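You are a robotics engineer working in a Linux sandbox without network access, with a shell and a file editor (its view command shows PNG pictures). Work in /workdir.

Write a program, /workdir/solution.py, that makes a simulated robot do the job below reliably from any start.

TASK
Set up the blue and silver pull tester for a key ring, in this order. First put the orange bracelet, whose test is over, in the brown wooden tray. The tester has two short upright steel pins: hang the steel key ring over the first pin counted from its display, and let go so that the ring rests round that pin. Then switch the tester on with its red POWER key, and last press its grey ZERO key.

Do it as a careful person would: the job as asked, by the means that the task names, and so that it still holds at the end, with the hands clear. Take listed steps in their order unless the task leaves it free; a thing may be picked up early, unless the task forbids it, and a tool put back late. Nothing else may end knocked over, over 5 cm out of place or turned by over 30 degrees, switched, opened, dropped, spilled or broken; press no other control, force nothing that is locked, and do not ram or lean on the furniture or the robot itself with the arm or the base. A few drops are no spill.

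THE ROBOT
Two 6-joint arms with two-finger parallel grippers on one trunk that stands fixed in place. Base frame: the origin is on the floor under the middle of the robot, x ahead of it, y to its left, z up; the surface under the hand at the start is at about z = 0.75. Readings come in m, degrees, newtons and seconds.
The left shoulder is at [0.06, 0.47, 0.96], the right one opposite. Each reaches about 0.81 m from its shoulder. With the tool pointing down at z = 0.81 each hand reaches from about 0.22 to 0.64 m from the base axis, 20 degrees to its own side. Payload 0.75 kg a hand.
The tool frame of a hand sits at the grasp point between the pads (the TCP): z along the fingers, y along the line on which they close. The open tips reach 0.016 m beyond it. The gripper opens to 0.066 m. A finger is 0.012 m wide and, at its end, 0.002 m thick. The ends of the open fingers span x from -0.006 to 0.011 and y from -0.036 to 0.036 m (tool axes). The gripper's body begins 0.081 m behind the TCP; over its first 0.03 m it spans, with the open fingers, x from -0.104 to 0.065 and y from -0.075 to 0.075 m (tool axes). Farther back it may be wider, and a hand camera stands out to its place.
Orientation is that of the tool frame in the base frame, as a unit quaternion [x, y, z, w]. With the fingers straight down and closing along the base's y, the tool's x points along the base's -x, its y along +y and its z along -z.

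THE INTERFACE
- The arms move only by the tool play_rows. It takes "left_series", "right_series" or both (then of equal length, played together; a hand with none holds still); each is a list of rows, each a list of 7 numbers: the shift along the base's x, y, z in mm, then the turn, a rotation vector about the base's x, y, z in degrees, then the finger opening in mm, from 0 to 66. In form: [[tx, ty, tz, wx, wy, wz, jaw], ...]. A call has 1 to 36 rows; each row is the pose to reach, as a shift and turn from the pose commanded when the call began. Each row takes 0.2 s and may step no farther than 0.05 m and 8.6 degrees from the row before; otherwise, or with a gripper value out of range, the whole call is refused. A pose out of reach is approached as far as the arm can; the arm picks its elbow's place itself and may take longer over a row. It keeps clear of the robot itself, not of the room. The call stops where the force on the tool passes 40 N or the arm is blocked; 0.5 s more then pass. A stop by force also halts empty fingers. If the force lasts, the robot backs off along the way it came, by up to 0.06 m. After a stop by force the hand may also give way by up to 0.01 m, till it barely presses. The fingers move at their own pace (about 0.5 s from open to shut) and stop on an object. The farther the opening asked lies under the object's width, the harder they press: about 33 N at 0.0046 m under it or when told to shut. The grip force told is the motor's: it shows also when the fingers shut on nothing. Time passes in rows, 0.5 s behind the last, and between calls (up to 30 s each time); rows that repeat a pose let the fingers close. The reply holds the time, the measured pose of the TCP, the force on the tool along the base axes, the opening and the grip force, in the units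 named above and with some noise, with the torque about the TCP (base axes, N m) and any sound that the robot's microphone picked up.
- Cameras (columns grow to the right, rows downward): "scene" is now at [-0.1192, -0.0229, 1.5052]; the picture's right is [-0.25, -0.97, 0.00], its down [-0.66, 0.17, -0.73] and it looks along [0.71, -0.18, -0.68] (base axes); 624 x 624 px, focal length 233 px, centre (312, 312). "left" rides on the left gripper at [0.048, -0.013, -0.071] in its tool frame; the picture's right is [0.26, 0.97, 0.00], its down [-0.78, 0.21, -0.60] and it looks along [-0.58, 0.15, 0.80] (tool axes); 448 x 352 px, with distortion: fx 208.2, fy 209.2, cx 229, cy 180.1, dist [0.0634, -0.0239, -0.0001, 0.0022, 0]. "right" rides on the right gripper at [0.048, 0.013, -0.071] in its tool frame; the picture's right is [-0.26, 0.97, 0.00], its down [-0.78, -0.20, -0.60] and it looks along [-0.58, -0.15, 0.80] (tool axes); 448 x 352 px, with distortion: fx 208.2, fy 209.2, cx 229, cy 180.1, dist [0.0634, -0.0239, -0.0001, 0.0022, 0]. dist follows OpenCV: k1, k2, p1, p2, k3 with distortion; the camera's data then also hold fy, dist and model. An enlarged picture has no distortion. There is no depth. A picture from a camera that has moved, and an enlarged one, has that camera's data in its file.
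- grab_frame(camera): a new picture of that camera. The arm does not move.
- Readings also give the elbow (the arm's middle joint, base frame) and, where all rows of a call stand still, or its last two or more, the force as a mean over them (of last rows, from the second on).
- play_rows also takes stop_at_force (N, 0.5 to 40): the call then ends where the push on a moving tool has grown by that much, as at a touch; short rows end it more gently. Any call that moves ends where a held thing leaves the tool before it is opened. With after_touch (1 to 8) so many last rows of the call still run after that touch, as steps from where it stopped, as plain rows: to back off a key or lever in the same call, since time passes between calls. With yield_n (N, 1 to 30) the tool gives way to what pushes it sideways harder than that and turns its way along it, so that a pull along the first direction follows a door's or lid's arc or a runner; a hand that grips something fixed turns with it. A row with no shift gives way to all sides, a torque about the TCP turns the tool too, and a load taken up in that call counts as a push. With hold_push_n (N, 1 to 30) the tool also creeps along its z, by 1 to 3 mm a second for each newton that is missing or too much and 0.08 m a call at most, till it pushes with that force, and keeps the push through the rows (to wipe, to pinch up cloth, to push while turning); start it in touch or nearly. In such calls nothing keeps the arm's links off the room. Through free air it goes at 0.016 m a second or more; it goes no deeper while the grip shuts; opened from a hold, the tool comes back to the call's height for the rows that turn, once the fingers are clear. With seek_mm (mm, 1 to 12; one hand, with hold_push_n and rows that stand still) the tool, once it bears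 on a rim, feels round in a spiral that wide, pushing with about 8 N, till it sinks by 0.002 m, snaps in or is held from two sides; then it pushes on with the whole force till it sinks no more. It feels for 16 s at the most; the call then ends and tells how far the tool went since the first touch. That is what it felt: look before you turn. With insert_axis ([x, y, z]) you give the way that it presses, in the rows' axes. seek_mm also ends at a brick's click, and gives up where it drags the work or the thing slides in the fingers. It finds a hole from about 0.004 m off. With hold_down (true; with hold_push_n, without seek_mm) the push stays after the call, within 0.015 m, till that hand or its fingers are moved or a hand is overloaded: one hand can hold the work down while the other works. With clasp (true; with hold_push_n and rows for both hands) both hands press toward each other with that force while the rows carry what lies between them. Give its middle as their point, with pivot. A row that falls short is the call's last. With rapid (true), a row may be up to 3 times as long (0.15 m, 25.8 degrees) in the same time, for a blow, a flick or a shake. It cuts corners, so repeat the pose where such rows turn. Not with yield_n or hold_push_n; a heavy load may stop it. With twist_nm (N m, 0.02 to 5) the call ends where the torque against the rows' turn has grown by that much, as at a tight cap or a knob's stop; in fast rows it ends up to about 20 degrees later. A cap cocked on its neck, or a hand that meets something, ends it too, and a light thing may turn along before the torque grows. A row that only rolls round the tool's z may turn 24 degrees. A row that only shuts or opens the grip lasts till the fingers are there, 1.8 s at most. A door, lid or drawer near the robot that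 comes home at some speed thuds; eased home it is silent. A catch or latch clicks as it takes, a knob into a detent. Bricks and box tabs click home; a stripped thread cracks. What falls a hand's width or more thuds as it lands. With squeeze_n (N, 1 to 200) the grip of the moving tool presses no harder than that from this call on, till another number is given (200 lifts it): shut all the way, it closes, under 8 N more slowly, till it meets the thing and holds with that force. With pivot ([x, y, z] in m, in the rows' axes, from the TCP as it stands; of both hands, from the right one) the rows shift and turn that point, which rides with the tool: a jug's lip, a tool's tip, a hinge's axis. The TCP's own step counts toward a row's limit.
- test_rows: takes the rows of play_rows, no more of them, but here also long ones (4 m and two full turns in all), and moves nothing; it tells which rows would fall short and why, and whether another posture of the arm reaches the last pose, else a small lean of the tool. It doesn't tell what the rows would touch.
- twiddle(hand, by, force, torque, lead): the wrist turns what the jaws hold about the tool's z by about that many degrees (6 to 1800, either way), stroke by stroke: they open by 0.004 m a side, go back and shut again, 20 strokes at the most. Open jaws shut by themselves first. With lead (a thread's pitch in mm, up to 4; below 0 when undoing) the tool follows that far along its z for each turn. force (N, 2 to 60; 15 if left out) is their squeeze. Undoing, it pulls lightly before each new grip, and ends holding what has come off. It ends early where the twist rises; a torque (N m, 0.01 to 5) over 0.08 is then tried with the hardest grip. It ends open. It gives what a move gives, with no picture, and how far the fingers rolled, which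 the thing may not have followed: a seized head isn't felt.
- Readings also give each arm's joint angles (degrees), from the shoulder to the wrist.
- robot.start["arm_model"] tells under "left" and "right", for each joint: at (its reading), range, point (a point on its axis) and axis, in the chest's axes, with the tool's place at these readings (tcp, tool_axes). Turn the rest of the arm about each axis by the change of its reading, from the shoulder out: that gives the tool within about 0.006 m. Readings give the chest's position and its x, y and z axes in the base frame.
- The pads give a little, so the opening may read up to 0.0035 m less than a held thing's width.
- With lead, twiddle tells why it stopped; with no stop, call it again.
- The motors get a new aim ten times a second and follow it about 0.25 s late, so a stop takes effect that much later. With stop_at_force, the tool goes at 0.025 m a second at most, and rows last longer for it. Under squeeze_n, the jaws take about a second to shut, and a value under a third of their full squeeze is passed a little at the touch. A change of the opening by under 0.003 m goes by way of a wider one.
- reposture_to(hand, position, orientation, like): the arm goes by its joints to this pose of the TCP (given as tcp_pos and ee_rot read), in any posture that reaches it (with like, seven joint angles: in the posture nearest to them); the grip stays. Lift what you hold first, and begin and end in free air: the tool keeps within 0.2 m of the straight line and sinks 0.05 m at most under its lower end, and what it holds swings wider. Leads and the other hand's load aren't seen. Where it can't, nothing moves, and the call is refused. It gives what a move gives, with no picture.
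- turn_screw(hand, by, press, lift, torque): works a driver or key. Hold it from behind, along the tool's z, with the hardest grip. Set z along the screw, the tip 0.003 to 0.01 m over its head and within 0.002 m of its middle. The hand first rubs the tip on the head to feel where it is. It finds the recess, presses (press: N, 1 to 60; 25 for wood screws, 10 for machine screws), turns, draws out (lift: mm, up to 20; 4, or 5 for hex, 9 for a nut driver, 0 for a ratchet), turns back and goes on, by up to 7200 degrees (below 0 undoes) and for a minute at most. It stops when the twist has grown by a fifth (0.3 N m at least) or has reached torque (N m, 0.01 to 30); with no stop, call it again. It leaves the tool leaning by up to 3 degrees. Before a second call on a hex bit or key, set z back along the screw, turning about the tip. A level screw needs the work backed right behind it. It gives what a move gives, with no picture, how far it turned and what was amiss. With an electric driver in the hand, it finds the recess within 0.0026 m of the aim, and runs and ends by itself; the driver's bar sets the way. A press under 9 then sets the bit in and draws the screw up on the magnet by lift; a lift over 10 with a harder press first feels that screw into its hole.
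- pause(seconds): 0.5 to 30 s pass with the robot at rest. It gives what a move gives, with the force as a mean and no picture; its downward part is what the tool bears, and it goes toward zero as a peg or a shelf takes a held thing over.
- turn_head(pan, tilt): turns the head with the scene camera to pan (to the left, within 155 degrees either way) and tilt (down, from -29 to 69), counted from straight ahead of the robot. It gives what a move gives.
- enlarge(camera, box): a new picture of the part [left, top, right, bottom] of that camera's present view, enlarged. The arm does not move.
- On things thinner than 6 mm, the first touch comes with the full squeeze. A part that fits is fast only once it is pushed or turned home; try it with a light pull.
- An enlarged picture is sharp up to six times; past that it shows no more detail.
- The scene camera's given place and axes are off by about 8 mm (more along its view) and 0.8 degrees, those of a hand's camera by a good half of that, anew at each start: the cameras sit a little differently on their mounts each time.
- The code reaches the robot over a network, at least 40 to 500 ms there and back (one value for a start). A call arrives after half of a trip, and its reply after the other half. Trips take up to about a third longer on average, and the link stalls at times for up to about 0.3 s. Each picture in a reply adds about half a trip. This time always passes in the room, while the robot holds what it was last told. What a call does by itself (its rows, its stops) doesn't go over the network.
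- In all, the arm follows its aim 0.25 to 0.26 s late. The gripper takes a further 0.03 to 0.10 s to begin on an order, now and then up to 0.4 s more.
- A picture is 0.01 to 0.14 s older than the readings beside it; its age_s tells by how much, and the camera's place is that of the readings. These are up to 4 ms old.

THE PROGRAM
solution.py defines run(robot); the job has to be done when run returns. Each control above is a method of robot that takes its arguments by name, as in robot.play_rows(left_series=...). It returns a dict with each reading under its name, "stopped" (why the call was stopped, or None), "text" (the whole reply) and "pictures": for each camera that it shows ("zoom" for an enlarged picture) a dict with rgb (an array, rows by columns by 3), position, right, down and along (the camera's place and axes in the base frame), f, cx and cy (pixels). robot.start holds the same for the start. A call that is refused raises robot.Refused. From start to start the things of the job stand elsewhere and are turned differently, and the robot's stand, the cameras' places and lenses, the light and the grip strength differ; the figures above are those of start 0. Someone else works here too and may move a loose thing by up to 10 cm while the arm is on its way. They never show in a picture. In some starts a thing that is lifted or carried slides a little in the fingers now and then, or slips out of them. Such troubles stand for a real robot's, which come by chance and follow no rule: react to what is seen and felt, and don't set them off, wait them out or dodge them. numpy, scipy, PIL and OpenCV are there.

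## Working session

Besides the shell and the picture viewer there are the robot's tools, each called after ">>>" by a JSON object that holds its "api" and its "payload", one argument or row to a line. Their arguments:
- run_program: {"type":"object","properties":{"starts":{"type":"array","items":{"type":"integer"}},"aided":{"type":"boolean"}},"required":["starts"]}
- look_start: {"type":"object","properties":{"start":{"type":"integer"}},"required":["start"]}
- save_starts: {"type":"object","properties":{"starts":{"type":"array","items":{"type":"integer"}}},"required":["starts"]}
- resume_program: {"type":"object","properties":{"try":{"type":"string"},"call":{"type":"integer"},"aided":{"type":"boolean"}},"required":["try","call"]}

Start 0 reads:
time_s: 0.0
left_tcp_pos: [0.279, 0.0786, 1.0613]
left_ee_rot: [0.001, 1.0, 0.005, -0.003]
left_force: [-0.3, 0.5, -0.3]
left_wrist_torque: [-0.01, -0.02, 0.03]
left_gripper_width: 0.066
left_grasp_force: 0.1
left_joint angles: [60.7, 18.8, 0.0, 64.2, 0.1, 97.7, 60.6]
left_elbow: [0.135, 0.336, 1.2248]
right_tcp_pos: [0.3229, -0.1449, 1.0243]
right_ee_rot: [-0.001, 1.0, -0.005, -0.004]
right_force: [-0.4, 0.2, 0.0]
right_wrist_torque: [-0.03, 0.06, -0.01]
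right_gripper_width: 0.066
right_grasp_force: 0.0
right_joint angles: [51.0, 12.1, 0.0, 81.1, 0.0, 87.6, 50.9]
right_elbow: [0.136, -0.376, 1.2409]
chest position: [-0.0001, -0.0001, 0.96]
chest axes: [[1.0, 0.0, 0.0], [0.0, 1.0, 0.0], [0.0, 0.0, 1.0]]
head pan, tilt: [-14.6, 42.8]
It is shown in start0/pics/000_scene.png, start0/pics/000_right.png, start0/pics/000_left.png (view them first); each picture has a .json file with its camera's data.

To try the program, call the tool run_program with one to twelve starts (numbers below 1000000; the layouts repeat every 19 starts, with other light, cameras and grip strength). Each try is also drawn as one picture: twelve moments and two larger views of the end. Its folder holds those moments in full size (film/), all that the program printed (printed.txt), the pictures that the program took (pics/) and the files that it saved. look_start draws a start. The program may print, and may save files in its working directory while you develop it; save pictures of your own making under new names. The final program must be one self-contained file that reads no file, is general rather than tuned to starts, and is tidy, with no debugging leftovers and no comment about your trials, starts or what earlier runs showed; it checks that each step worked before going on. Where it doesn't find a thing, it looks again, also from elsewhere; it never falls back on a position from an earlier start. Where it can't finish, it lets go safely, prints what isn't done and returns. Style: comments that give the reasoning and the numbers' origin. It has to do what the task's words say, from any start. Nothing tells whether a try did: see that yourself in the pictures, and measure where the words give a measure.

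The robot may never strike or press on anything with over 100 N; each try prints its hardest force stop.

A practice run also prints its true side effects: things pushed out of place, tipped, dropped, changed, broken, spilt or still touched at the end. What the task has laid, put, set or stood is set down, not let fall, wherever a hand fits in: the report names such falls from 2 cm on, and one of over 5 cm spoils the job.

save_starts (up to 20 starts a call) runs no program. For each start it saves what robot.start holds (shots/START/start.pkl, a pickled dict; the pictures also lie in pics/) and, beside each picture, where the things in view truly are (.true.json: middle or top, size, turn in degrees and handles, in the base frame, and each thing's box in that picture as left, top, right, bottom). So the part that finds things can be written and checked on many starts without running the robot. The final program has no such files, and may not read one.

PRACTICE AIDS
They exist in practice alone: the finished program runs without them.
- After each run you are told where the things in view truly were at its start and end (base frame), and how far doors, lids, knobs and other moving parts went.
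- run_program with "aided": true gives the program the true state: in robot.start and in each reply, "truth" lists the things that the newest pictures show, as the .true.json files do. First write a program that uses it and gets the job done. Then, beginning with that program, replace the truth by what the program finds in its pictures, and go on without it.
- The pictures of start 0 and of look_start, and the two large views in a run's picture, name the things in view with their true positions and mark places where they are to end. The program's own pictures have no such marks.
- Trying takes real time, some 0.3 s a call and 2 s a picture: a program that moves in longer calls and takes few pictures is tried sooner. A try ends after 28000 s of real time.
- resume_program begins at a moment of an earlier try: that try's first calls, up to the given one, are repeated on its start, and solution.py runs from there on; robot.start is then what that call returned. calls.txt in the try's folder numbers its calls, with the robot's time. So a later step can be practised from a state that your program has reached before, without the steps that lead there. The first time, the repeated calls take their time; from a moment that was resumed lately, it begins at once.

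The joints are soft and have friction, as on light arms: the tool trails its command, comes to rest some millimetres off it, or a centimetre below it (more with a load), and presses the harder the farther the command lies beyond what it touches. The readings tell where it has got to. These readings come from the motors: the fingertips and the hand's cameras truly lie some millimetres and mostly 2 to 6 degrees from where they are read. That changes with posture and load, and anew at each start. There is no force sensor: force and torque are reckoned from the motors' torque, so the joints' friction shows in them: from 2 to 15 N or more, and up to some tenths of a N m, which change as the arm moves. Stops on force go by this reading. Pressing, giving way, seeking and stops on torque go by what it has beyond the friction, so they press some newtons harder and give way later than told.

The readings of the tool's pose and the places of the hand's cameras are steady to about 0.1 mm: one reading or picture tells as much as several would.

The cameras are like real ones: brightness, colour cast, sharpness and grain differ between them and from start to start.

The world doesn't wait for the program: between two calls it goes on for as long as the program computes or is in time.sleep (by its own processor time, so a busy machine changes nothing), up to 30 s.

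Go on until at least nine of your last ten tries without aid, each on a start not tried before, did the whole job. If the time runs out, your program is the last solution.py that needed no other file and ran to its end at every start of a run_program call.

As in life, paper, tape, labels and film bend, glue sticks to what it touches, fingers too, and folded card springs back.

```bash
cd /workdir; ls -laR . | head -50; cat start0/pics/*.json
```

```text
.:
total 16
drwxr-xr-x  4 agent agent 4096 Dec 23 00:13 .
drwxr-xr-x 22 root  root  4096 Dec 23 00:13 ..
drwxr-xr-x  2 agent agent 4096 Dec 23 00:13 pics
drwxr-xr-x  3 agent agent 4096 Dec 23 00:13 start0

./pics:
total 8
drwxr-xr-x 2 agent agent 4096 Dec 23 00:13 .
drwxr-xr-x 4 agent agent 4096 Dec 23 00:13 ..

./start0:
total 12
drwxr-xr-x 3 agent agent 4096 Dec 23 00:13 .
drwxr-xr-x 4 agent agent 4096 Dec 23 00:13 ..
drwxr-xr-x 2 agent agent 4096 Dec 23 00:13 pics

./start0/pics:
total 1036
drwxr-xr-x 2 agent agent   4096 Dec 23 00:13 .
drwxr-xr-x 3 agent agent   4096 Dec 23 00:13 ..
-rw-r--r-- 1 agent agent    276 Jan  1  1970 000_left.json
-rw-r--r-- 1 agent agent 264336 Jan  1  1970 000_left.png
-rw-r--r-- 1 agent agent    277 Jan  1  1970 000_right.json
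-rw-r--r-- 1 agent agent 211338 Jan  1  1970 000_right.png
-rw-r--r-- 1 agent agent    200 Jan  1  1970 000_scene.json
-rw-r--r-- 1 agent agent 557637 Jan  1  1970 000_scene.png
{"position": [0.2315, 0.0667, 1.1322], "right": [-0.2552, 0.9668, 0.0109], "down": [0.7788, 0.1989, 0.595], "along": [0.5731, 0.1603, -0.8037], "f": 208.2, "cx": 229.0, "cy": 180.1, "fy": 209.2, "dist": [0.0634, -0.0239, -0.0001, 0.0022, 0], "model": "radial", "age_s": 0.046}{"position": [0.2745, -0.1315, 1.0948], "right": [0.2528, 0.9674, -0.0122], "down": [0.779, -0.1961, 0.5955], "along": [0.5738, -0.16, -0.8033], "f": 208.2, "cx": 229.0, "cy": 180.1, "fy": 209.2, "dist": [0.0634, -0.0239, -0.0001, 0.0022, 0], "model": "radial", "age_s": 0.028}{"position": [-0.1192, -0.0229, 1.5052], "right": [-0.2515, -0.9679, 0.0], "down": [-0.657, 0.1707, -0.7343], "along": [0.7107, -0.1847, -0.6788], "f": 233.4, "cx": 312.0, "cy": 312.0, "age_s": 0.038}
```

View /workdir/start0/pics/000_scene.png

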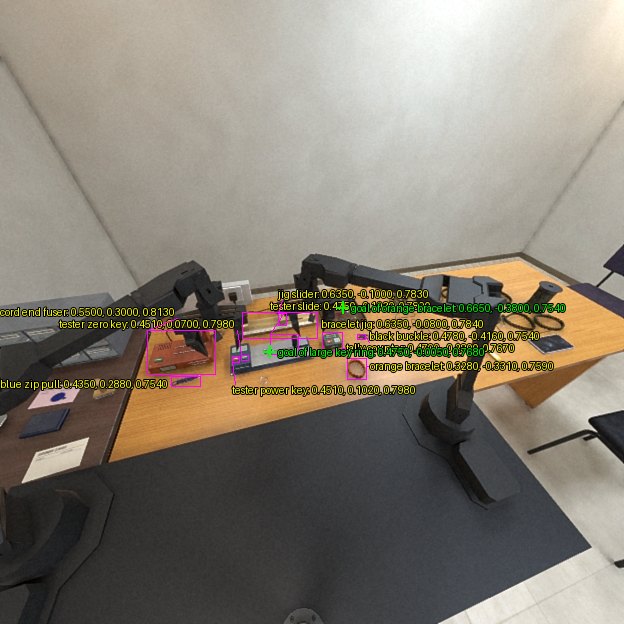

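View /workdir/start0/pics/000_right.png

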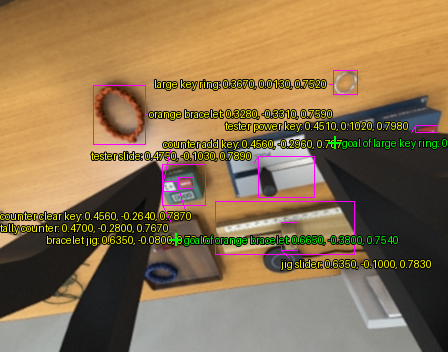

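View /workdir/start0/pics/000_left.png

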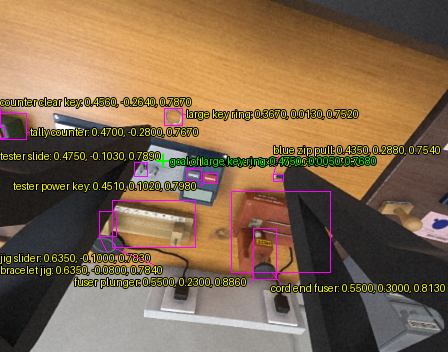

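>>> {"api": "save_starts", "payload": {
  "starts": [0,1,2,3,4,5,6,7,8,9,10,11,12,13,14,15,16,17,18]
}}

```text
shots/0: start.pkl, pics/000_scene.true.json, pics/000_right.true.json, pics/000_left.true.json
shots/1: start.pkl, pics/000_scene.true.json, pics/000_right.true.json, pics/000_left.true.json
shots/2: start.pkl, pics/000_scene.true.json, pics/000_right.true.json, pics/000_left.true.json
shots/3: start.pkl, pics/000_scene.true.json, pics/000_right.true.json, pics/000_left.true.json
shots/4: start.pkl, pics/000_scene.true.json, pics/000_right.true.json, pics/000_left.true.json
shots/5: start.pkl, pics/000_scene.true.json, pics/000_right.true.json, pics/000_left.true.json
shots/6: start.pkl, pics/000_scene.true.json, pics/000_right.true.json, pics/000_left.true.json
shots/7: start.pkl, pics/000_scene.true.json, pics/000_right.true.json, pics/000_left.true.json
shots/8: start.pkl, pics/000_scene.true.json, pics/000_right.true.json, pics/000_left.true.json
shots/9: start.pkl, pics/000_scene.true.json, pics/000_right.true.json, pics/000_left.true.json
shots/10: start.pkl, pics/000_scene.true.json, pics/000_right.true.json, pics/000_left.true.json
shots/11: start.pkl, pics/000_scene.true.json, pics/000_right.true.json, pics/000_left.true.json
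shots/12: start.pkl, pics/000_scene.true.json, pics/000_right.true.json, pics/000_left.true.json
shots/13: start.pkl, pics/000_scene.true.json, pics/000_right.true.json, pics/000_left.true.json
shots/14: start.pkl, pics/000_scene.true.json, pics/000_right.true.json, pics/000_left.true.json
shots/15: start.pkl, pics/000_scene.true.json, pics/000_right.true.json, pics/000_left.true.json
shots/16: start.pkl, pics/000_scene.true.json, pics/000_right.true.json, pics/000_left.true.json
shots/17: start.pkl, pics/000_scene.true.json, pics/000_right.true.json, pics/000_left.true.json
shots/18: start.pkl, pics/000_scene.true.json, pics/000_right.true.json, pics/000_left.true.json
```

```bash
cd /workdir; nproc; free -g; python3 -c "
import numpy, scipy, cv2, PIL, sys; print(sys.version, numpy.__version__, scipy.__version__, cv2.__version__, PIL.__version__)"; pip list 2>/dev/null
```

```text
2
               total        used        free      shared  buff/cache   available
Mem:               3           0           3           0           0           3
Swap:              0           0           0
3.13.15 (main, Aug  5 2026, 12:25:43) [GCC 15.3.0] 2.3.5 1.16.1 4.12.0 12.3.0
```

```bash
cd /workdir; ls shots/0 shots/0/pics; cat shots/0/pics/000_scene.true.json; echo; cat shots/0/pics/000_right.true.json; echo; python3 -c "
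import pickle
s=pickle.load(open('shots/0/start.pkl','rb'))
for k,v in s.items():
    if k=='pictures':
        for c,p in v.items(): print(c,{a:(b if a!='rgb' else b.shape) for a,b in p.items()})
    else: print(k,repr(v))
"
```

```text
shots/0:
pics
start.pkl

shots/0/pics:
000_left.json
000_left.png
000_left.true.json
000_right.json
000_right.png
000_right.true.json
000_scene.json
000_scene.png
000_scene.true.json
{"time_s": 0.0, "things": [{"name": "orange bracelet", "centre": [0.328, -0.331, 0.759], "size": [0.091, 0.075, 0.022], "yaw": -5.0, "tilt": 0, "foot_top_z": [0.748, 0.77], "box": [347, 358, 366, 379]}, {"name": "wooden tray", "top": [0.665, -0.38, 0.754], "size": [0.18, 0.2], "yaw": -90.0}, {"name": "large key ring", "centre": [0.367, 0.013, 0.752], "size": [0.033, 0.033, 0.004], "yaw": 179.0, "tilt": 0, "foot_top_z": [0.75, 0.754]}, {"name": "tester pins", "top": [0.475, -0.02, 0.768], "size": [0.1, 0.09], "yaw": -90.0}, {"name": "tester power key", "centre": [0.451, 0.102, 0.798], "handles": [[0.451, 0.102, 0.8]], "moves": "slides", "axis": [0.0, 0.0, -1.0], "now": -0.0, "shut_open": [0.0, 0.002], "box": [232, 356, 239, 362]}, {"name": "tester zero key", "centre": [0.451, 0.07, 0.798], "handles": [[0.451, 0.07, 0.8]], "moves": "slides", "axis": [0.0, 0.0, -1.0], "now": -0.0, "shut_open": [0.0, 0.002], "box": [241, 355, 248, 360]}, {"name": "tester slide", "centre": [0.475, -0.103, 0.789], "handles": [[0.475, -0.125, 0.812]], "moves": "slides", "axis": [0.0, -1.0, 0.0], "now": -0.0, "shut_open": [0.0, 0.045], "box": [270, 334, 298, 354]}, {"name": "counter clear key", "centre": [0.456, -0.264, 0.787], "handles": [[0.456, -0.264, 0.789]], "moves": "slides", "axis": [0.0, 0.0, -1.0], "now": -0.0, "shut_open": [0.0, 0.002]}, {"name": "counter add key", "centre":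 [0.456, -0.296, 0.787], "handles": [[0.456, -0.296, 0.789]], "moves": "slides", "axis": [0.0, 0.0, -1.0], "now": -0.0, "shut_open": [0.0, 0.002]}, {"name": "tally counter", "centre": [0.47, -0.28, 0.767], "size": [0.07, 0.06, 0.035], "yaw": -90.0, "tilt": 0, "foot_top_z": [0.75, 0.785], "box": [322, 332, 342, 351]}, {"name": "fuser plunger", "centre": [0.55, 0.23, 0.886], "handles": [[0.55, 0.23, 0.915]], "moves": "slides", "axis": [0.0, 0.0, -1.0], "now": -0.0, "shut_open": [0.0, 0.022]}, {"name": "jig slider", "centre": [0.635, -0.1, 0.783], "handles": [[0.635, -0.1, 0.787]], "moves": "slides", "axis": [0.0, -1.0, 0.0], "now": 0.0, "shut_open": [0.0, 0.08], "box": [278, 313, 286, 325]}, {"name": "blue zip pull", "centre": [0.435, 0.288, 0.754], "size": [0.094, 0.02, 0.01], "yaw": -85.0, "tilt": 0, "foot_top_z": [0.749, 0.759], "box": [171, 376, 200, 386]}, {"name": "black buckle", "centre": [0.478, -0.416, 0.754], "size": [0.024, 0.009, 0.03], "yaw": -20.0, "tilt": 90, "foot_top_z": [0.75, 0.759], "box": [357, 334, 365, 339]}, {"name": "bracelet jig", "centre": [0.635, -0.08, 0.784], "size": [0.34, 0.084, 0.068], "yaw": -90.0, "tilt": 0, "foot_top_z": [0.75, 0.818], "box": [242, 312, 317, 338]}, {"name": "cord end fuser", "centre": [0.55, 0.3, 0.813], "size": [0.22, 0.12, 0.125], "yaw": -90.0, "tilt": 0, "foot_top_z": [0.75, 0.875], "box": [147, 330, 215, 374]}]}
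{"time_s": 0.0, "things": [{"name": "orange bracelet", "centre": [0.328, -0.331, 0.759], "size": [0.091, 0.075, 0.022], "yaw": -5.0, "tilt": 0, "foot_top_z": [0.748, 0.77], "box": [93, 85, 145, 144]}, {"name": "wooden tray", "top": [0.665, -0.38, 0.754], "size": [0.18, 0.2], "yaw": -90.0}, {"name": "large key ring", "centre": [0.367, 0.013, 0.752], "size": [0.033, 0.033, 0.004], "yaw": 179.0, "tilt": 0, "foot_top_z": [0.75, 0.754], "box": [333, 70, 357, 94]}, {"name": "tester pins", "top": [0.475, -0.02, 0.768], "size": [0.1, 0.09], "yaw": -90.0}, {"name": "tester power key", "centre": [0.451, 0.102, 0.798], "handles": [[0.451, 0.102, 0.8]], "moves": "slides", "axis": [0.0, 0.0, -1.0], "now": -0.0, "shut_open": [0.0, 0.002], "box": [415, 125, 437, 132]}, {"name": "tester zero key", "centre": [0.451, 0.07, 0.798], "handles": [[0.451, 0.07, 0.8]], "moves": "slides", "axis": [0.0, 0.0, -1.0], "now": -0.0, "shut_open": [0.0, 0.002]}, {"name": "tester slide", "centre": [0.475, -0.103, 0.789], "handles": [[0.475, -0.125, 0.812]], "moves": "slides", "axis": [0.0, -1.0, 0.0], "now": -0.0, "shut_open": [0.0, 0.045], "box": [258, 156, 314, 197]}, {"name": "counter clear key", "centre": [0.456, -0.264, 0.787], "handles": [[0.456, -0.264, 0.789]], "moves": "slides", "axis": [0.0, 0.0, -1.0], "now": -0.0, "shut_open": [0.0, 0.002], "box": [178, 177, 193, 188]}, {"name": "counter add key", "centre": [0.456, -0.296, 0.787], "handles": [[0.456, -0.296, 0.789]], "moves": "slides", "axis": [0.0, 0.0, -1.0], "now": -0.0, "shut_open": [0.0, 0.002], "box": [163, 181, 177, 191]}, {"name": "tally counter", "centre": [0.47, -0.28, 0.767], "size": [0.07, 0.06, 0.035], "yaw": -90.0, "tilt": 0, "foot_top_z": [0.75, 0.785], "box": [162, 164, 205, 205]}, {"name": "fuser plunger", "centre": [0.55, 0.23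, 0.886], "handles": [[0.55, 0.23, 0.915]], "moves": "slides", "axis": [0.0, 0.0, -1.0], "now": -0.0, "shut_open": [0.0, 0.022]}, {"name": "jig slider", "centre": [0.635, -0.1, 0.783], "handles": [[0.635, -0.1, 0.787]], "moves": "slides", "axis": [0.0, -1.0, 0.0], "now": 0.0, "shut_open": [0.0, 0.08], "box": [281, 222, 297, 250]}, {"name": "blue zip pull", "centre": [0.435, 0.288, 0.754], "size": [0.094, 0.02, 0.01], "yaw": -85.0, "tilt": 0, "foot_top_z": [0.749, 0.759]}, {"name": "black buckle", "centre": [0.478, -0.416, 0.754], "size": [0.024, 0.009, 0.03], "yaw": -20.0, "tilt": 90, "foot_top_z": [0.75, 0.759]}, {"name": "bracelet jig", "centre": [0.635, -0.08, 0.784], "size": [0.34, 0.084, 0.068], "yaw": -90.0, "tilt": 0, "foot_top_z": [0.75, 0.818], "box": [215, 201, 354, 254]}, {"name": "cord end fuser", "centre": [0.55, 0.3, 0.813], "size": [0.22, 0.12, 0.125], "yaw": -90.0, "tilt": 0, "foot_top_z": [0.75, 0.875]}]}
stopped None
text 'time_s: 0.0\nleft_tcp_pos: [0.279, 0.0786, 1.0613]\nleft_ee_rot: [0.001, 1.0, 0.005, -0.003]\nleft_force: [-0.3, 0.5, -0.3]\nleft_wrist_torque: [-0.01, -0.02, 0.03]\nleft_gripper_width: 0.066\nleft_grasp_force: 0.1\nleft_joint angles: [60.7, 18.8, 0.0, 64.2, 0.1, 97.7, 60.6]\nleft_elbow: [0.135, 0.336, 1.2248]\nright_tcp_pos: [0.3229, -0.1449, 1.0243]\nright_ee_rot: [-0.001, 1.0, -0.005, -0.004]\nright_force: [-0.4, 0.2, 0.0]\nright_wrist_torque: [-0.03, 0.06, -0.01]\nright_gripper_width: 0.066\nright_grasp_force: 0.0\nright_joint angles: [51.0, 12.1, 0.0, 81.1, 0.0, 87.6, 50.9]\nright_elbow: [0.136, -0.376, 1.2409]\nchest position: [-0.0001, -0.0001, 0.96]\nchest axes: [[1.0, 0.0, 0.0], [0.0, 1.0, 0.0], [0.0, 0.0, 1.0]]\nhead pan, tilt: [-14.6, 42.8]'
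time_s 0.0
left_tcp_pos [0.279, 0.0786, 1.0613]
left_ee_rot [0.001, 1.0, 0.005, -0.003]
left_force [-0.3, 0.5, -0.3]
left_wrist_torque [-0.01, -0.02, 0.03]
left_gripper_width 0.066
left_grasp_force 0.1
left_joint angles [60.7, 18.8, 0.0, 64.2, 0.1, 97.7, 60.6]
left_elbow [0.135, 0.336, 1.2248]
right_tcp_pos [0.3229, -0.1449, 1.0243]
right_ee_rot [-0.001, 1.0, -0.005, -0.004]
right_force [-0.4, 0.2, 0.0]
right_wrist_torque [-0.03, 0.06, -0.01]
right_gripper_width 0.066
right_grasp_force 0.0
right_joint angles [51.0, 12.1, 0.0, 81.1, 0.0, 87.6, 50.9]
right_elbow [0.136, -0.376, 1.2409]
chest position [-0.0001, -0.0001, 0.96]
chest axes [[1.0, 0.0, 0.0], [0.0, 1.0, 0.0], [0.0, 0.0, 1.0]]
head pan, tilt [-14.6, 42.8]
scene {'position': array([-0.1192, -0.0229,  1.5052]), 'right': array([-0.2515, -0.9679,  0.    ]), 'down': array([-0.657 ,  0.1707, -0.7343]), 'along': array([ 0.7107, -0.1847, -0.6788]), 'f': 233.4, 'cx': 312.0, 'cy': 312.0, 'age_s': 0.038, 'rgb': (624, 624, 3)}
right {'position': array([ 0.2745, -0.1315,  1.0948]), 'right': array([ 0.2528,  0.9674, -0.0122]), 'down': array([ 0.779 , -0.1961,  0.5955]), 'along': array([ 0.5738, -0.16  , -0.8033]), 'f': 208.2, 'cx': 229.0, 'cy': 180.1, 'fy': 209.2, 'dist': array([ 0.0634, -0.0239, -0.0001,  0.0022,  0.    ]), 'model': 'radial', 'age_s': 0.028, 'rgb': (352, 448, 3)}
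left {'position': array([0.2315, 0.0667, 1.1322]), 'right': array([-0.2552,  0.9668,  0.0109]), 'down': array([0.7788, 0.1989, 0.595 ]), 'along': array([ 0.5731,  0.1603, -0.8037]), 'f': 208.2, 'cx': 229.0, 'cy': 180.1, 'fy': 209.2, 'dist': array([ 0.0634, -0.0239, -0.0001,  0.0022,  0.    ]), 'model': 'radial', 'age_s': 0.046, 'rgb': (352, 448, 3)}
arm_model {'left': {'at': [60.72, 18.81, 0.0, 64.23, 0.13, 97.7, 60.58], 'range': [[-175.0, 175.0], [-104.0, 70.0], [0.0, 0.0], [2.0, 178.0], [-175.0, 175.0], [-105.0, 126.0], [-175.0, 175.0]], 'point': [[0.06, 0.47, -0.048], [0.06, 0.47, 0.0], [0.06, 0.47, 0.0], [0.1349, 0.3364, 0.2648], [0.232, 0.1633, 0.289], [0.2805, 0.0767, 0.3011], [0.2796, 0.0778, 0.1964]], 'axis': [[0.0, 0.0, -1.0], [0.8723, 0.489, 0.0], [0.0, 0.0, 0.0], [0.8723, 0.489, 0.0], [-0.4854, 0.8658, -0.1212], [0.8724, 0.4888, -0.0023], [0.0083, -0.0102, 0.9999]], 'slides': [False, False, False, False, False, False, False], 'tcp': [0.2789, 0.0787, 0.1014], 'tool_axes': [[-1.0, 0.0019, 0.0075], [0.002, 0.9999, 0.0102], [-0.0075, 0.0102, -0.9999]]}, 'right': {'at': [51.04, 12.13, 0.0, 81.05, -0.04, 87.6, 50.88], 'range': [[-175.0, 175.0], [-104.0, 70.0], [0.0, 0.0], [2.0, 178.0], [-175.0, 175.0], [-105.0, 126.0], [-175.0, 175.0]], 'point': [[0.06, -0.47, -0.0481], [0.06, -0.47, 0.0], [0.06, -0.47, 0.0], [0.1363, -0.3757, 0.2808], [0.2618, -0.2204, 0.2697], [0.3246, -0.1428, 0.2641], [0.3238, -0.144, 0.1594]], 'axis': [[0.0, 0.0, 1.0], [-0.7775, 0.6288, 0.0], [0.0, 0.0, 0.0], [-0.7775, 0.6288, 0.0], [0.6279, 0.7763, -0.0555], [-0.7776, 0.6288, -0.0006], [-0.0082, -0.0111, -0.9999]], 'slides': [False, False, False, False, False, False, False], 'tcp': [0.3231, -0.145, 0.0644], 'tool_axes': [[-1.0, -0.0019, 0.0074], [-0.002, 0.9999, -0.0111], [-0.0074, -0.0111, -0.9999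]]}}
```

```bash
cd /workdir; cat > summ.py <<'E'
import json,pickle,sys
for s in range(19):
    th={}
    for c in ['scene','left','right']:
        for t in json.load(open(f'shots/{s}/pics/000_{c}.true.json'))['things']: th[t['name']]=t
    st=pickle.load(open(f'shots/{s}/start.pkl','rb'))
    print('==',s,st['left_tcp_pos'],st['right_tcp_pos'],st['head pan, tilt'],st['chest position'],st['pictures']['scene']['position'],st['pictures']['scene']['f'],st['pictures']['left']['f'], st['arm_model']['left']['point'][1])
    for n,t in th.items():
        if n in('orange bracelet','wooden tray','large key ring','tester pins','tester power key','tester zero key'):
            print('   ',n,t.get('centre',t.get('top')),t.get('size'),t.get('yaw'),t.get('foot_top_z'))
    print('    others:',[(n,t.get('centre',t.get('top'))[:2]) for n,t in th.items() if n not in('orange bracelet','wooden tray','large key ring','tester pins','tester power key','tester zero key') and 'moves' not in t])
E
python3 summ.py
python3 -c "
from PIL import Image
ims=[Image.open(f'shots/{s}/pics/000_scene.png') for s in range(19)]
for k in range(0,19,6):
    W=Image.new('RGB',(624*3,624*2))
    for i,im in enumerate(ims[k:k+6]): W.paste(im,(624*(i%3),624*(i//3)))
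    W.save(f'pics/m{k//6}.png')
"
```

```text
== 0 [0.279, 0.0786, 1.0613] [0.3229, -0.1449, 1.0243] [-14.6, 42.8] [-0.0001, -0.0001, 0.96] [-0.1192 -0.0229  1.5052] 233.4 208.2 [0.06, 0.47, 0.0]
    orange bracelet [0.328, -0.331, 0.759] [0.091, 0.075, 0.022] -5.0 [0.748, 0.77]
    wooden tray [0.665, -0.38, 0.754] [0.18, 0.2] -90.0 None
    large key ring [0.367, 0.013, 0.752] [0.033, 0.033, 0.004] 179.0 [0.75, 0.754]
    tester pins [0.475, -0.02, 0.768] [0.1, 0.09] -90.0 None
    tester power key [0.451, 0.102, 0.798] None None None
    tester zero key [0.451, 0.07, 0.798] None None None
    others: [('tally counter', [0.47, -0.28]), ('blue zip pull', [0.435, 0.288]), ('black buckle', [0.478, -0.416]), ('bracelet jig', [0.635, -0.08]), ('cord end fuser', [0.55, 0.3])]
== 1 [0.3673, 0.2003, 1.0253] [0.2724, -0.0997, 1.0942] [4.3, 58.6] [0.0001, 0.0, 0.9601] [-0.1335  0.0055  1.4823] 268.5 208.2 [0.06, 0.47, 0.0]
    orange bracelet [0.239, -0.16, 0.759] [0.091, 0.075, 0.022] 168.0 [0.748, 0.77]
    wooden tray [0.715, -0.28, 0.754] [0.18, 0.2] -90.0 None
    large key ring [0.256, 0.122, 0.752] [0.033, 0.033, 0.004] -133.0 [0.75, 0.754]
    tester pins [0.525, 0.08, 0.768] [0.1, 0.09] -90.0 None
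    tester power key [0.501, 0.202, 0.798] None None None
    tester zero key [0.501, 0.17, 0.798] None None None
    others: [('blue zip pull', [0.485, 0.388]), ('cord end fuser', [0.6, 0.4]), ('tally counter', [0.52, -0.18]), ('bracelet jig', [0.685, 0.02])]
== 2 [0.3087, 0.1739, 1.0848] [0.3321, -0.1232, 1.0484] [5.8, 60.6] [0.0001, 0.0001, 0.9603] [-0.1362  0.0072  1.4798] 232.9 208.2 [0.06, 0.47, 0.0]
    orange bracelet [0.262, -0.217, 0.759] [0.091, 0.075, 0.022] 136.0 [0.748, 0.77]
    wooden tray [0.715, -0.28, 0.754] [0.18, 0.2] -90.0 None
    tester pins [0.525, 0.08, 0.768] [0.1, 0.09] -90.0 None
    tester power key [0.501, 0.202, 0.798] None None None
    tester zero key [0.501, 0.17, 0.798] None None None
    others: [('tally counter', [0.52, -0.18]), ('black buckle', [0.528, -0.316]), ('blue zip pull', [0.485, 0.388])]
== 3 [0.3018, 0.1859, 1.0981] [0.3398, -0.0996, 1.0245] [-3.5, 51.9] [-0.0001, 0.0002, 0.9601] [-0.1255 -0.005   1.4914] 272.0 208.2 [0.06, 0.47, 0.0]
    orange bracelet [0.32, -0.182, 0.759] [0.091, 0.075, 0.022] -26.0 [0.748, 0.77]
    wooden tray [0.715, -0.28, 0.754] [0.18, 0.2] -90.0 None
    large key ring [0.234, 0.084, 0.752] [0.033, 0.033, 0.004] -8.0 [0.75, 0.754]
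    tester pins [0.525, 0.08, 0.768] [0.1, 0.09] -90.0 None
    tester power key [0.501, 0.202, 0.798] None None None
    tester zero key [0.501, 0.17, 0.798] None None None
    others: [('tally counter', [0.52, -0.18]), ('black buckle', [0.528, -0.316]), ('blue zip pull', [0.485, 0.388]), ('tan zip pull', [0.64, -0.287])]
== 4 [0.3638, 0.2062, 1.0252] [0.2781, -0.0824, 1.0904] [-2.2, 50.0] [-0.0, -0.0001, 0.96] [-0.1234 -0.0032  1.4941] 233.1 208.2 [0.06, 0.47, 0.0]
    orange bracelet [0.354, -0.247, 0.759] [0.091, 0.075, 0.022] 109.0 [0.748, 0.77]
    wooden tray [0.665, -0.28, 0.754] [0.18, 0.2] -90.0 None
    large key ring [0.242, 0.044, 0.752] [0.033, 0.033, 0.004] -35.0 [0.75, 0.754]
    tester pins [0.475, 0.08, 0.768] [0.1, 0.09] -90.0 None
    tester power key [0.451, 0.202, 0.798] None None None
    tester zero key [0.451, 0.17, 0.798] None None None
    others: [('blue zip pull', [0.435, 0.388]), ('cord end fuser', [0.55, 0.4]), ('tally counter', [0.47, -0.18]), ('bracelet jig', [0.635, 0.02])]
== 5 [0.3923, 0.2168, 1.0248] [0.3351, -0.1138, 1.0487] [-4.5, 46.1] [-0.0002, 0.0001, 0.9601] [-0.1182 -0.0071  1.4985] 293.4 208.2 [0.06, 0.47, 0.0]
    orange bracelet [0.253, -0.06, 0.759] [0.091, 0.075, 0.022] 58.0 [0.748, 0.77]
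    wooden tray [0.715, -0.28, 0.754] [0.18, 0.2] -90.0 None
    large key ring [0.359, 0.139, 0.752] [0.033, 0.033, 0.004] 175.0 [0.75, 0.754]
    tester pins [0.525, 0.08, 0.768] [0.1, 0.09] -90.0 None
    tester power key [0.501, 0.202, 0.798] None None None
    tester zero key [0.501, 0.17, 0.798] None None None
    others: [('blue zip pull', [0.485, 0.388]), ('tally counter', [0.52, -0.18]), ('cord end fuser', [0.6, 0.4]), ('black buckle', [0.528, -0.316]), ('bracelet jig', [0.685, 0.02])]
== 6 [0.3271, 0.1364, 1.0242] [0.3232, -0.1454, 1.0251] [-1.3, 61.6] [0.0, -0.0001, 0.96] [-0.1372 -0.0015  1.4785] 286.6 208.2 [0.06, 0.47, 0.0]
    orange bracelet [0.246, -0.1, 0.759] [0.091, 0.075, 0.022] 127.0 [0.748, 0.77]
    wooden tray [0.665, -0.33, 0.754] [0.18, 0.2] -90.0 None
    tester pins [0.475, 0.03, 0.768] [0.1, 0.09] -90.0 None
    tester power key [0.451, 0.152, 0.798] None None None
    tester zero key [0.451, 0.12, 0.798] None None None
    others: [('tally counter', [0.47, -0.23]), ('blue zip pull', [0.435, 0.338]), ('black buckle', [0.478, -0.366]), ('cord end fuser', [0.55, 0.35]), ('black buckle tongue', [0.472, -0.382])]
== 7 [0.3445, 0.2953, 1.0621] [0.3395, -0.0992, 1.0235] [-4.5, 56.1] [-0.0001, -0.0001, 0.96] [-0.1304 -0.006   1.4856] 283.1 208.2 [0.06, 0.47, 0.0]
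    orange bracelet [0.339, -0.03, 0.759] [0.091, 0.075, 0.022] -120.0 [0.748, 0.77]
    wooden tray [0.665, -0.28, 0.754] [0.18, 0.2] -90.0 None
    large key ring [0.277, 0.223, 0.752] [0.033, 0.033, 0.004] -4.0 [0.75, 0.754]
    tester pins [0.475, 0.08, 0.768] [0.1, 0.09] -90.0 None
    tester power key [0.451, 0.202, 0.798] None None None
    tester zero key [0.451, 0.17, 0.798] None None None
    others: [('tally counter', [0.47, -0.18]), ('blue zip pull', [0.435, 0.388]), ('cord end fuser', [0.55, 0.4]), ('black buckle', [0.478, -0.316]), ('black buckle tongue', [0.472, -0.332])]
== 8 [0.3752, 0.358, 1.0626] [0.283, -0.0658, 1.0681] [-1.4, 50.0] [0.0001, -0.0, 0.96] [-0.1232 -0.002   1.4942] 277.4 208.2 [0.06, 0.47, 0.0]
    orange bracelet [0.274, -0.168, 0.759] [0.091, 0.075, 0.022] -44.0 [0.748, 0.77]
    wooden tray [0.665, -0.23, 0.754] [0.18, 0.2] -90.0 None
    large key ring [0.335, 0.251, 0.752] [0.033, 0.033, 0.004] 4.0 [0.75, 0.754]
    tester pins [0.475, 0.13, 0.768] [0.1, 0.09] -90.0 None
    tester power key [0.451, 0.252, 0.798] None None None
    tester zero key [0.451, 0.22, 0.798] None None None
    others: [('blue zip pull', [0.435, 0.438]), ('cord end fuser', [0.55, 0.45]), ('tally counter', [0.47, -0.13]), ('black buckle', [0.478, -0.266]), ('black buckle tongue', [0.472, -0.282])]
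== 9 [0.3226, 0.1468, 1.0585] [0.3245, -0.1411, 1.0252] [1.3, 42.7] [-0.0, -0.0001, 0.9601] [-0.1163  0.002   1.5052] 247.2 208.2 [0.06, 0.47, 0.0]
    orange bracelet [0.359, -0.11, 0.759] [0.091, 0.075, 0.022] -165.0 [0.748, 0.77]
    wooden tray [0.715, -0.33, 0.754] [0.18, 0.2] -90.0 None
    large key ring [0.296, 0.054, 0.752] [0.033, 0.033, 0.004] -144.0 [0.75, 0.754]
    tester pins [0.525, 0.03, 0.768] [0.1, 0.09] -90.0 None
    tester power key [0.501, 0.152, 0.798] None None None
    tester zero key [0.501, 0.12, 0.798] None None None
    others: [('tally counter', [0.52, -0.23]), ('blue zip pull', [0.485, 0.338]), ('black buckle', [0.528, -0.366]), ('cord end fuser', [0.6, 0.35])]
== 10 [0.3201, 0.152, 1.0251] [0.3361, -0.1115, 1.049] [-12.8, 45.9] [0.0002, -0.0002, 0.9599] [-0.1213 -0.0194  1.5002] 249.0 208.2 [0.06, 0.47, 0.0]
    orange bracelet [0.347, -0.258, 0.759] [0.091, 0.075, 0.022] -136.0 [0.748, 0.77]
    wooden tray [0.665, -0.28, 0.754] [0.18, 0.2] -90.0 None
    large key ring [0.318, 0.188, 0.752] [0.033, 0.033, 0.004] 122.0 [0.75, 0.754]
    tester pins [0.475, 0.08, 0.768] [0.1, 0.09] -90.0 None
    tester power key [0.451, 0.202, 0.798] None None None
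    tester zero key [0.451, 0.17, 0.798] None None None
    others: [('tally counter', [0.47, -0.18]), ('blue zip pull', [0.435, 0.388]), ('black buckle', [0.478, -0.316]), ('cord end fuser', [0.55, 0.4]), ('bracelet jig', [0.635, 0.02])]
== 11 [0.3167, 0.1593, 1.0566] [0.271, -0.1033, 1.0713] [-13.9, 53.7] [-0.0, -0.0001, 0.9601] [-0.1297 -0.0191  1.4888] 259.0 208.2 [0.06, 0.47, 0.0]
    orange bracelet [0.23, -0.248, 0.759] [0.091, 0.075, 0.022] -47.0 [0.748, 0.77]
    wooden tray [0.665, -0.33, 0.754] [0.18, 0.2] -90.0 None
    large key ring [0.273, 0.074, 0.752] [0.033, 0.033, 0.004] -25.0 [0.75, 0.754]
    tester pins [0.475, 0.03, 0.768] [0.1, 0.09] -90.0 None
    tester power key [0.451, 0.152, 0.798] None None None
    tester zero key [0.451, 0.12, 0.798] None None None
    others: [('blue zip pull', [0.435, 0.338]), ('tally counter', [0.47, -0.23]), ('cord end fuser', [0.55, 0.35])]
== 12 [0.3213, 0.1495, 1.049] [0.3359, -0.1126, 1.0247] [-6.4, 50.1] [0.0002, -0.0001, 0.96] [-0.1239 -0.0092  1.4939] 234.8 208.2 [0.06, 0.47, 0.0]
    orange bracelet [0.315, -0.125, 0.759] [0.091, 0.075, 0.022] -22.0 [0.748, 0.77]
    wooden tray [0.665, -0.33, 0.754] [0.18, 0.2] -90.0 None
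    large key ring [0.322, 0.13, 0.752] [0.033, 0.033, 0.004] 88.0 [0.75, 0.754]
    tester pins [0.475, 0.03, 0.768] [0.1, 0.09] -90.0 None
    tester power key [0.451, 0.152, 0.798] None None None
    tester zero key [0.451, 0.12, 0.798] None None None
    others: [('tally counter', [0.47, -0.23]), ('blue zip pull', [0.435, 0.338]), ('black buckle', [0.478, -0.366]), ('cord end fuser', [0.55, 0.35]), ('black buckle tongue', [0.472, -0.382])]
== 13 [0.3806, 0.2731, 1.0795] [0.2764, -0.088, 1.0882] [-2.2, 58.8] [0.0001, -0.0, 0.9599] [-0.1337 -0.0027  1.4819] 296.7 208.2 [0.06, 0.47, 0.0]
    orange bracelet [0.251, -0.023, 0.759] [0.091, 0.075, 0.022] -110.0 [0.748, 0.77]
    wooden tray [0.715, -0.28, 0.754] [0.18, 0.2] -90.0 None
    large key ring [0.363, 0.205, 0.752] [0.033, 0.033, 0.004] -60.0 [0.75, 0.754]
    tester pins [0.525, 0.08, 0.768] [0.1, 0.09] -90.0 None
    tester power key [0.501, 0.202, 0.798] None None None
    tester zero key [0.501, 0.17, 0.798] None None None
    others: [('blue zip pull', [0.485, 0.388]), ('cord end fuser', [0.6, 0.4]), ('tally counter', [0.52, -0.18])]
== 14 [0.3169, 0.1583, 1.0872] [0.2847, -0.0558, 1.0624] [-12.3, 45.4] [0.0, -0.0001, 0.9602] [-0.1207 -0.0188  1.5011] 257.8 208.2 [0.06, 0.47, 0.0]
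    orange bracelet [0.246, -0.132, 0.759] [0.091, 0.075, 0.022] -100.0 [0.748, 0.77]
    wooden tray [0.715, -0.28, 0.754] [0.18, 0.2] -90.0 None
    large key ring [0.376, 0.163, 0.752] [0.033, 0.033, 0.004] 8.0 [0.75, 0.754]
    tester pins [0.525, 0.08, 0.768] [0.1, 0.09] -90.0 None
    tester power key [0.501, 0.202, 0.798] None None None
    tester zero key [0.501, 0.17, 0.798] None None None
    others: [('tally counter', [0.52, -0.18]), ('blue zip pull', [0.485, 0.388])]
== 15 [0.2706, 0.1061, 1.0858] [0.2629, -0.1232, 1.0834] [-2.3, 52.3] [0.0001, -0.0001, 0.96] [-0.1258 -0.0032  1.4908] 284.6 208.2 [0.06, 0.47, 0.0]
    orange bracelet [0.315, -0.075, 0.759] [0.091, 0.075, 0.022] -49.0 [0.748, 0.77]
    wooden tray [0.665, -0.33, 0.754] [0.18, 0.2] -90.0 None
    large key ring [0.331, 0.041, 0.752] [0.033, 0.033, 0.004] 42.0 [0.75, 0.754]
    tester pins [0.475, 0.03, 0.768] [0.1, 0.09] -90.0 None
    tester power key [0.451, 0.152, 0.798] None None None
    tester zero key [0.451, 0.12, 0.798] None None None
    others: [('tally counter', [0.47, -0.23]), ('blue zip pull', [0.435, 0.338])]
== 16 [0.2626, 0.1245, 1.0951] [0.2836, -0.0615, 1.0673] [-4.6, 53.4] [-0.0002, 0.0, 0.9598] [-0.1273 -0.0064  1.4893] 265.5 208.2 [0.06, 0.47, 0.0]
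    orange bracelet [0.262, -0.222, 0.759] [0.091, 0.075, 0.022] 80.0 [0.748, 0.77]
    wooden tray [0.665, -0.28, 0.754] [0.18, 0.2] -90.0 None
    large key ring [0.318, 0.004, 0.752] [0.033, 0.033, 0.004] 147.0 [0.75, 0.754]
    tester pins [0.475, 0.08, 0.768] [0.1, 0.09] -90.0 None
    tester power key [0.451, 0.202, 0.798] None None None
    tester zero key [0.451, 0.17, 0.798] None None None
    others: [('tally counter', [0.47, -0.18]), ('black buckle', [0.478, -0.316])]
== 17 [0.3054, 0.1807, 1.098] [0.2836, -0.0596, 1.0452] [-12.6, 45.0] [0.0, 0.0002, 0.9599] [-0.1205 -0.0193  1.5015] 263.0 208.2 [0.06, 0.47, 0.0]
    orange bracelet [0.352, -0.083, 0.759] [0.091, 0.075, 0.022] -144.0 [0.748, 0.77]
    wooden tray [0.715, -0.28, 0.754] [0.18, 0.2] -90.0 None
    large key ring [0.222, 0.029, 0.752] [0.033, 0.033, 0.004] -35.0 [0.75, 0.754]
    tester pins [0.525, 0.08, 0.768] [0.1, 0.09] -90.0 None
    tester power key [0.501, 0.202, 0.798] None None None
    tester zero key [0.501, 0.17, 0.798] None None None
    others: [('tally counter', [0.52, -0.18]), ('blue zip pull', [0.485, 0.388])]
== 18 [0.3399, 0.2448, 1.1041] [0.3337, -0.1186, 1.0242] [-0.1, 54.1] [0.0001, -0.0001, 0.9599] [-1.2780e-01 -2.0000e-04  1.4883e+00] 299.7 208.2 [0.06, 0.47, 0.0]
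    orange bracelet [0.265, -0.087, 0.759] [0.091, 0.075, 0.022] -6.0 [0.748, 0.77]
    wooden tray [0.715, -0.28, 0.754] [0.18, 0.2] -90.0 None
    large key ring [0.384, 0.132, 0.752] [0.033, 0.033, 0.004] 117.0 [0.75, 0.754]
    tester pins [0.525, 0.08, 0.768] [0.1, 0.09] -90.0 None
    tester power key [0.501, 0.202, 0.798] None None None
    tester zero key [0.501, 0.17, 0.798] None None None
    others: [('tally counter', [0.52, -0.18]), ('black buckle', [0.528, -0.316]), ('black buckle tongue', [0.522, -0.332]), ('blue zip pull', [0.485, 0.388]), ('cord end fuser', [0.6, 0.4]), ('tan zip pull', [0.64, -0.287])]
```

View /workdir/pics/m0.png

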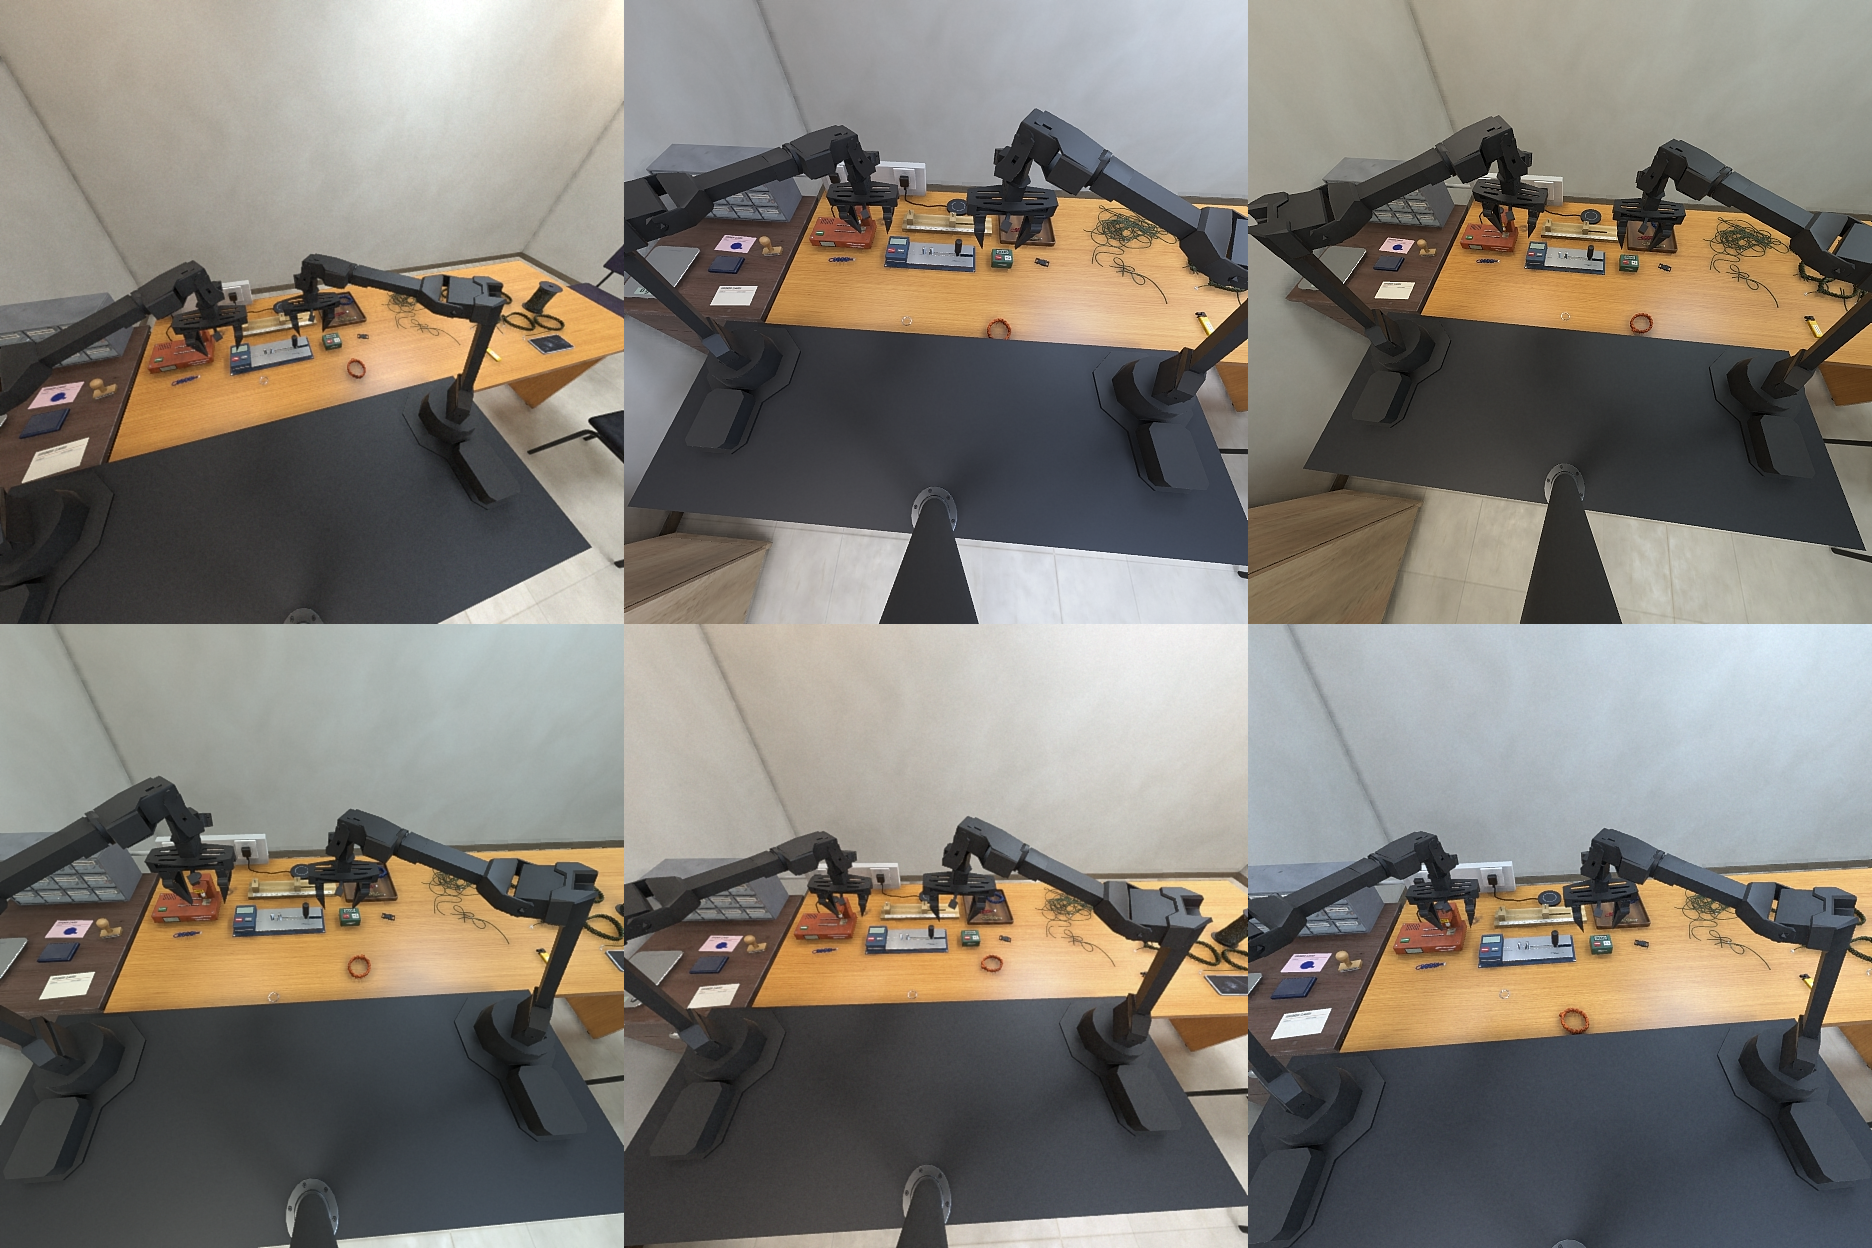

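```bash
cd /workdir; cat > solution.py <<'E'
import numpy as np, pickle
def proj(p,P):
    d=np.array(P)-p['position']; z=d@p['along']
    return p['cx']+p['f']*(d@p['right'])/z, p['cy']+p['f']*(d@p['down'])/z
def run(robot):
    s=robot.start
    T={t['name']:t for t in s['truth']}
    print(T.keys())
    l=np.array(s['left_tcp_pos']); r=np.array(s['right_tcp_pos'])
    dl=(np.array([0.33,0.45,1.08])-l)*1000; dr=(np.array([0.33,-0.55,1.08])-r)*1000
    n=12
    o=robot.play_rows(left_series=[list(dl*(i+1)/n)+[0,0,0,66] for i in range(n)],right_series=[list(dr*(i+1)/n)+[0,0,0,66] for i in range(n)])
    print(o['text']); print(o.keys(), o['pictures'].keys())
    o=robot.turn_head(pan=0,tilt=52)
    print(o['text']); print(o.keys(), o['pictures'].keys())
    o=robot.grab_frame(camera='scene'); p=o['pictures']['scene']
    print(o['text']); print(o.keys())
    T.update({t['name']:t for t in o['truth']})
    for nm,h in (('tester pins',52),('wooden tray',52),('orange bracelet',30),('large key ring',30),('tester zero key',25),('tester pins',150)):
        t=T[nm]; u,v=proj(p,t.get('centre',t.get('top')))
        o=robot.enlarge(camera='scene',box=[int(u-h),int(v-h),int(u+h),int(v+h)])
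        z=o['pictures']['zoom']; print(nm,{a:(b if a!='rgb' else b.shape) for a,b in z.items()})
    print(o['text'])
E
```

```text
(no output)
```

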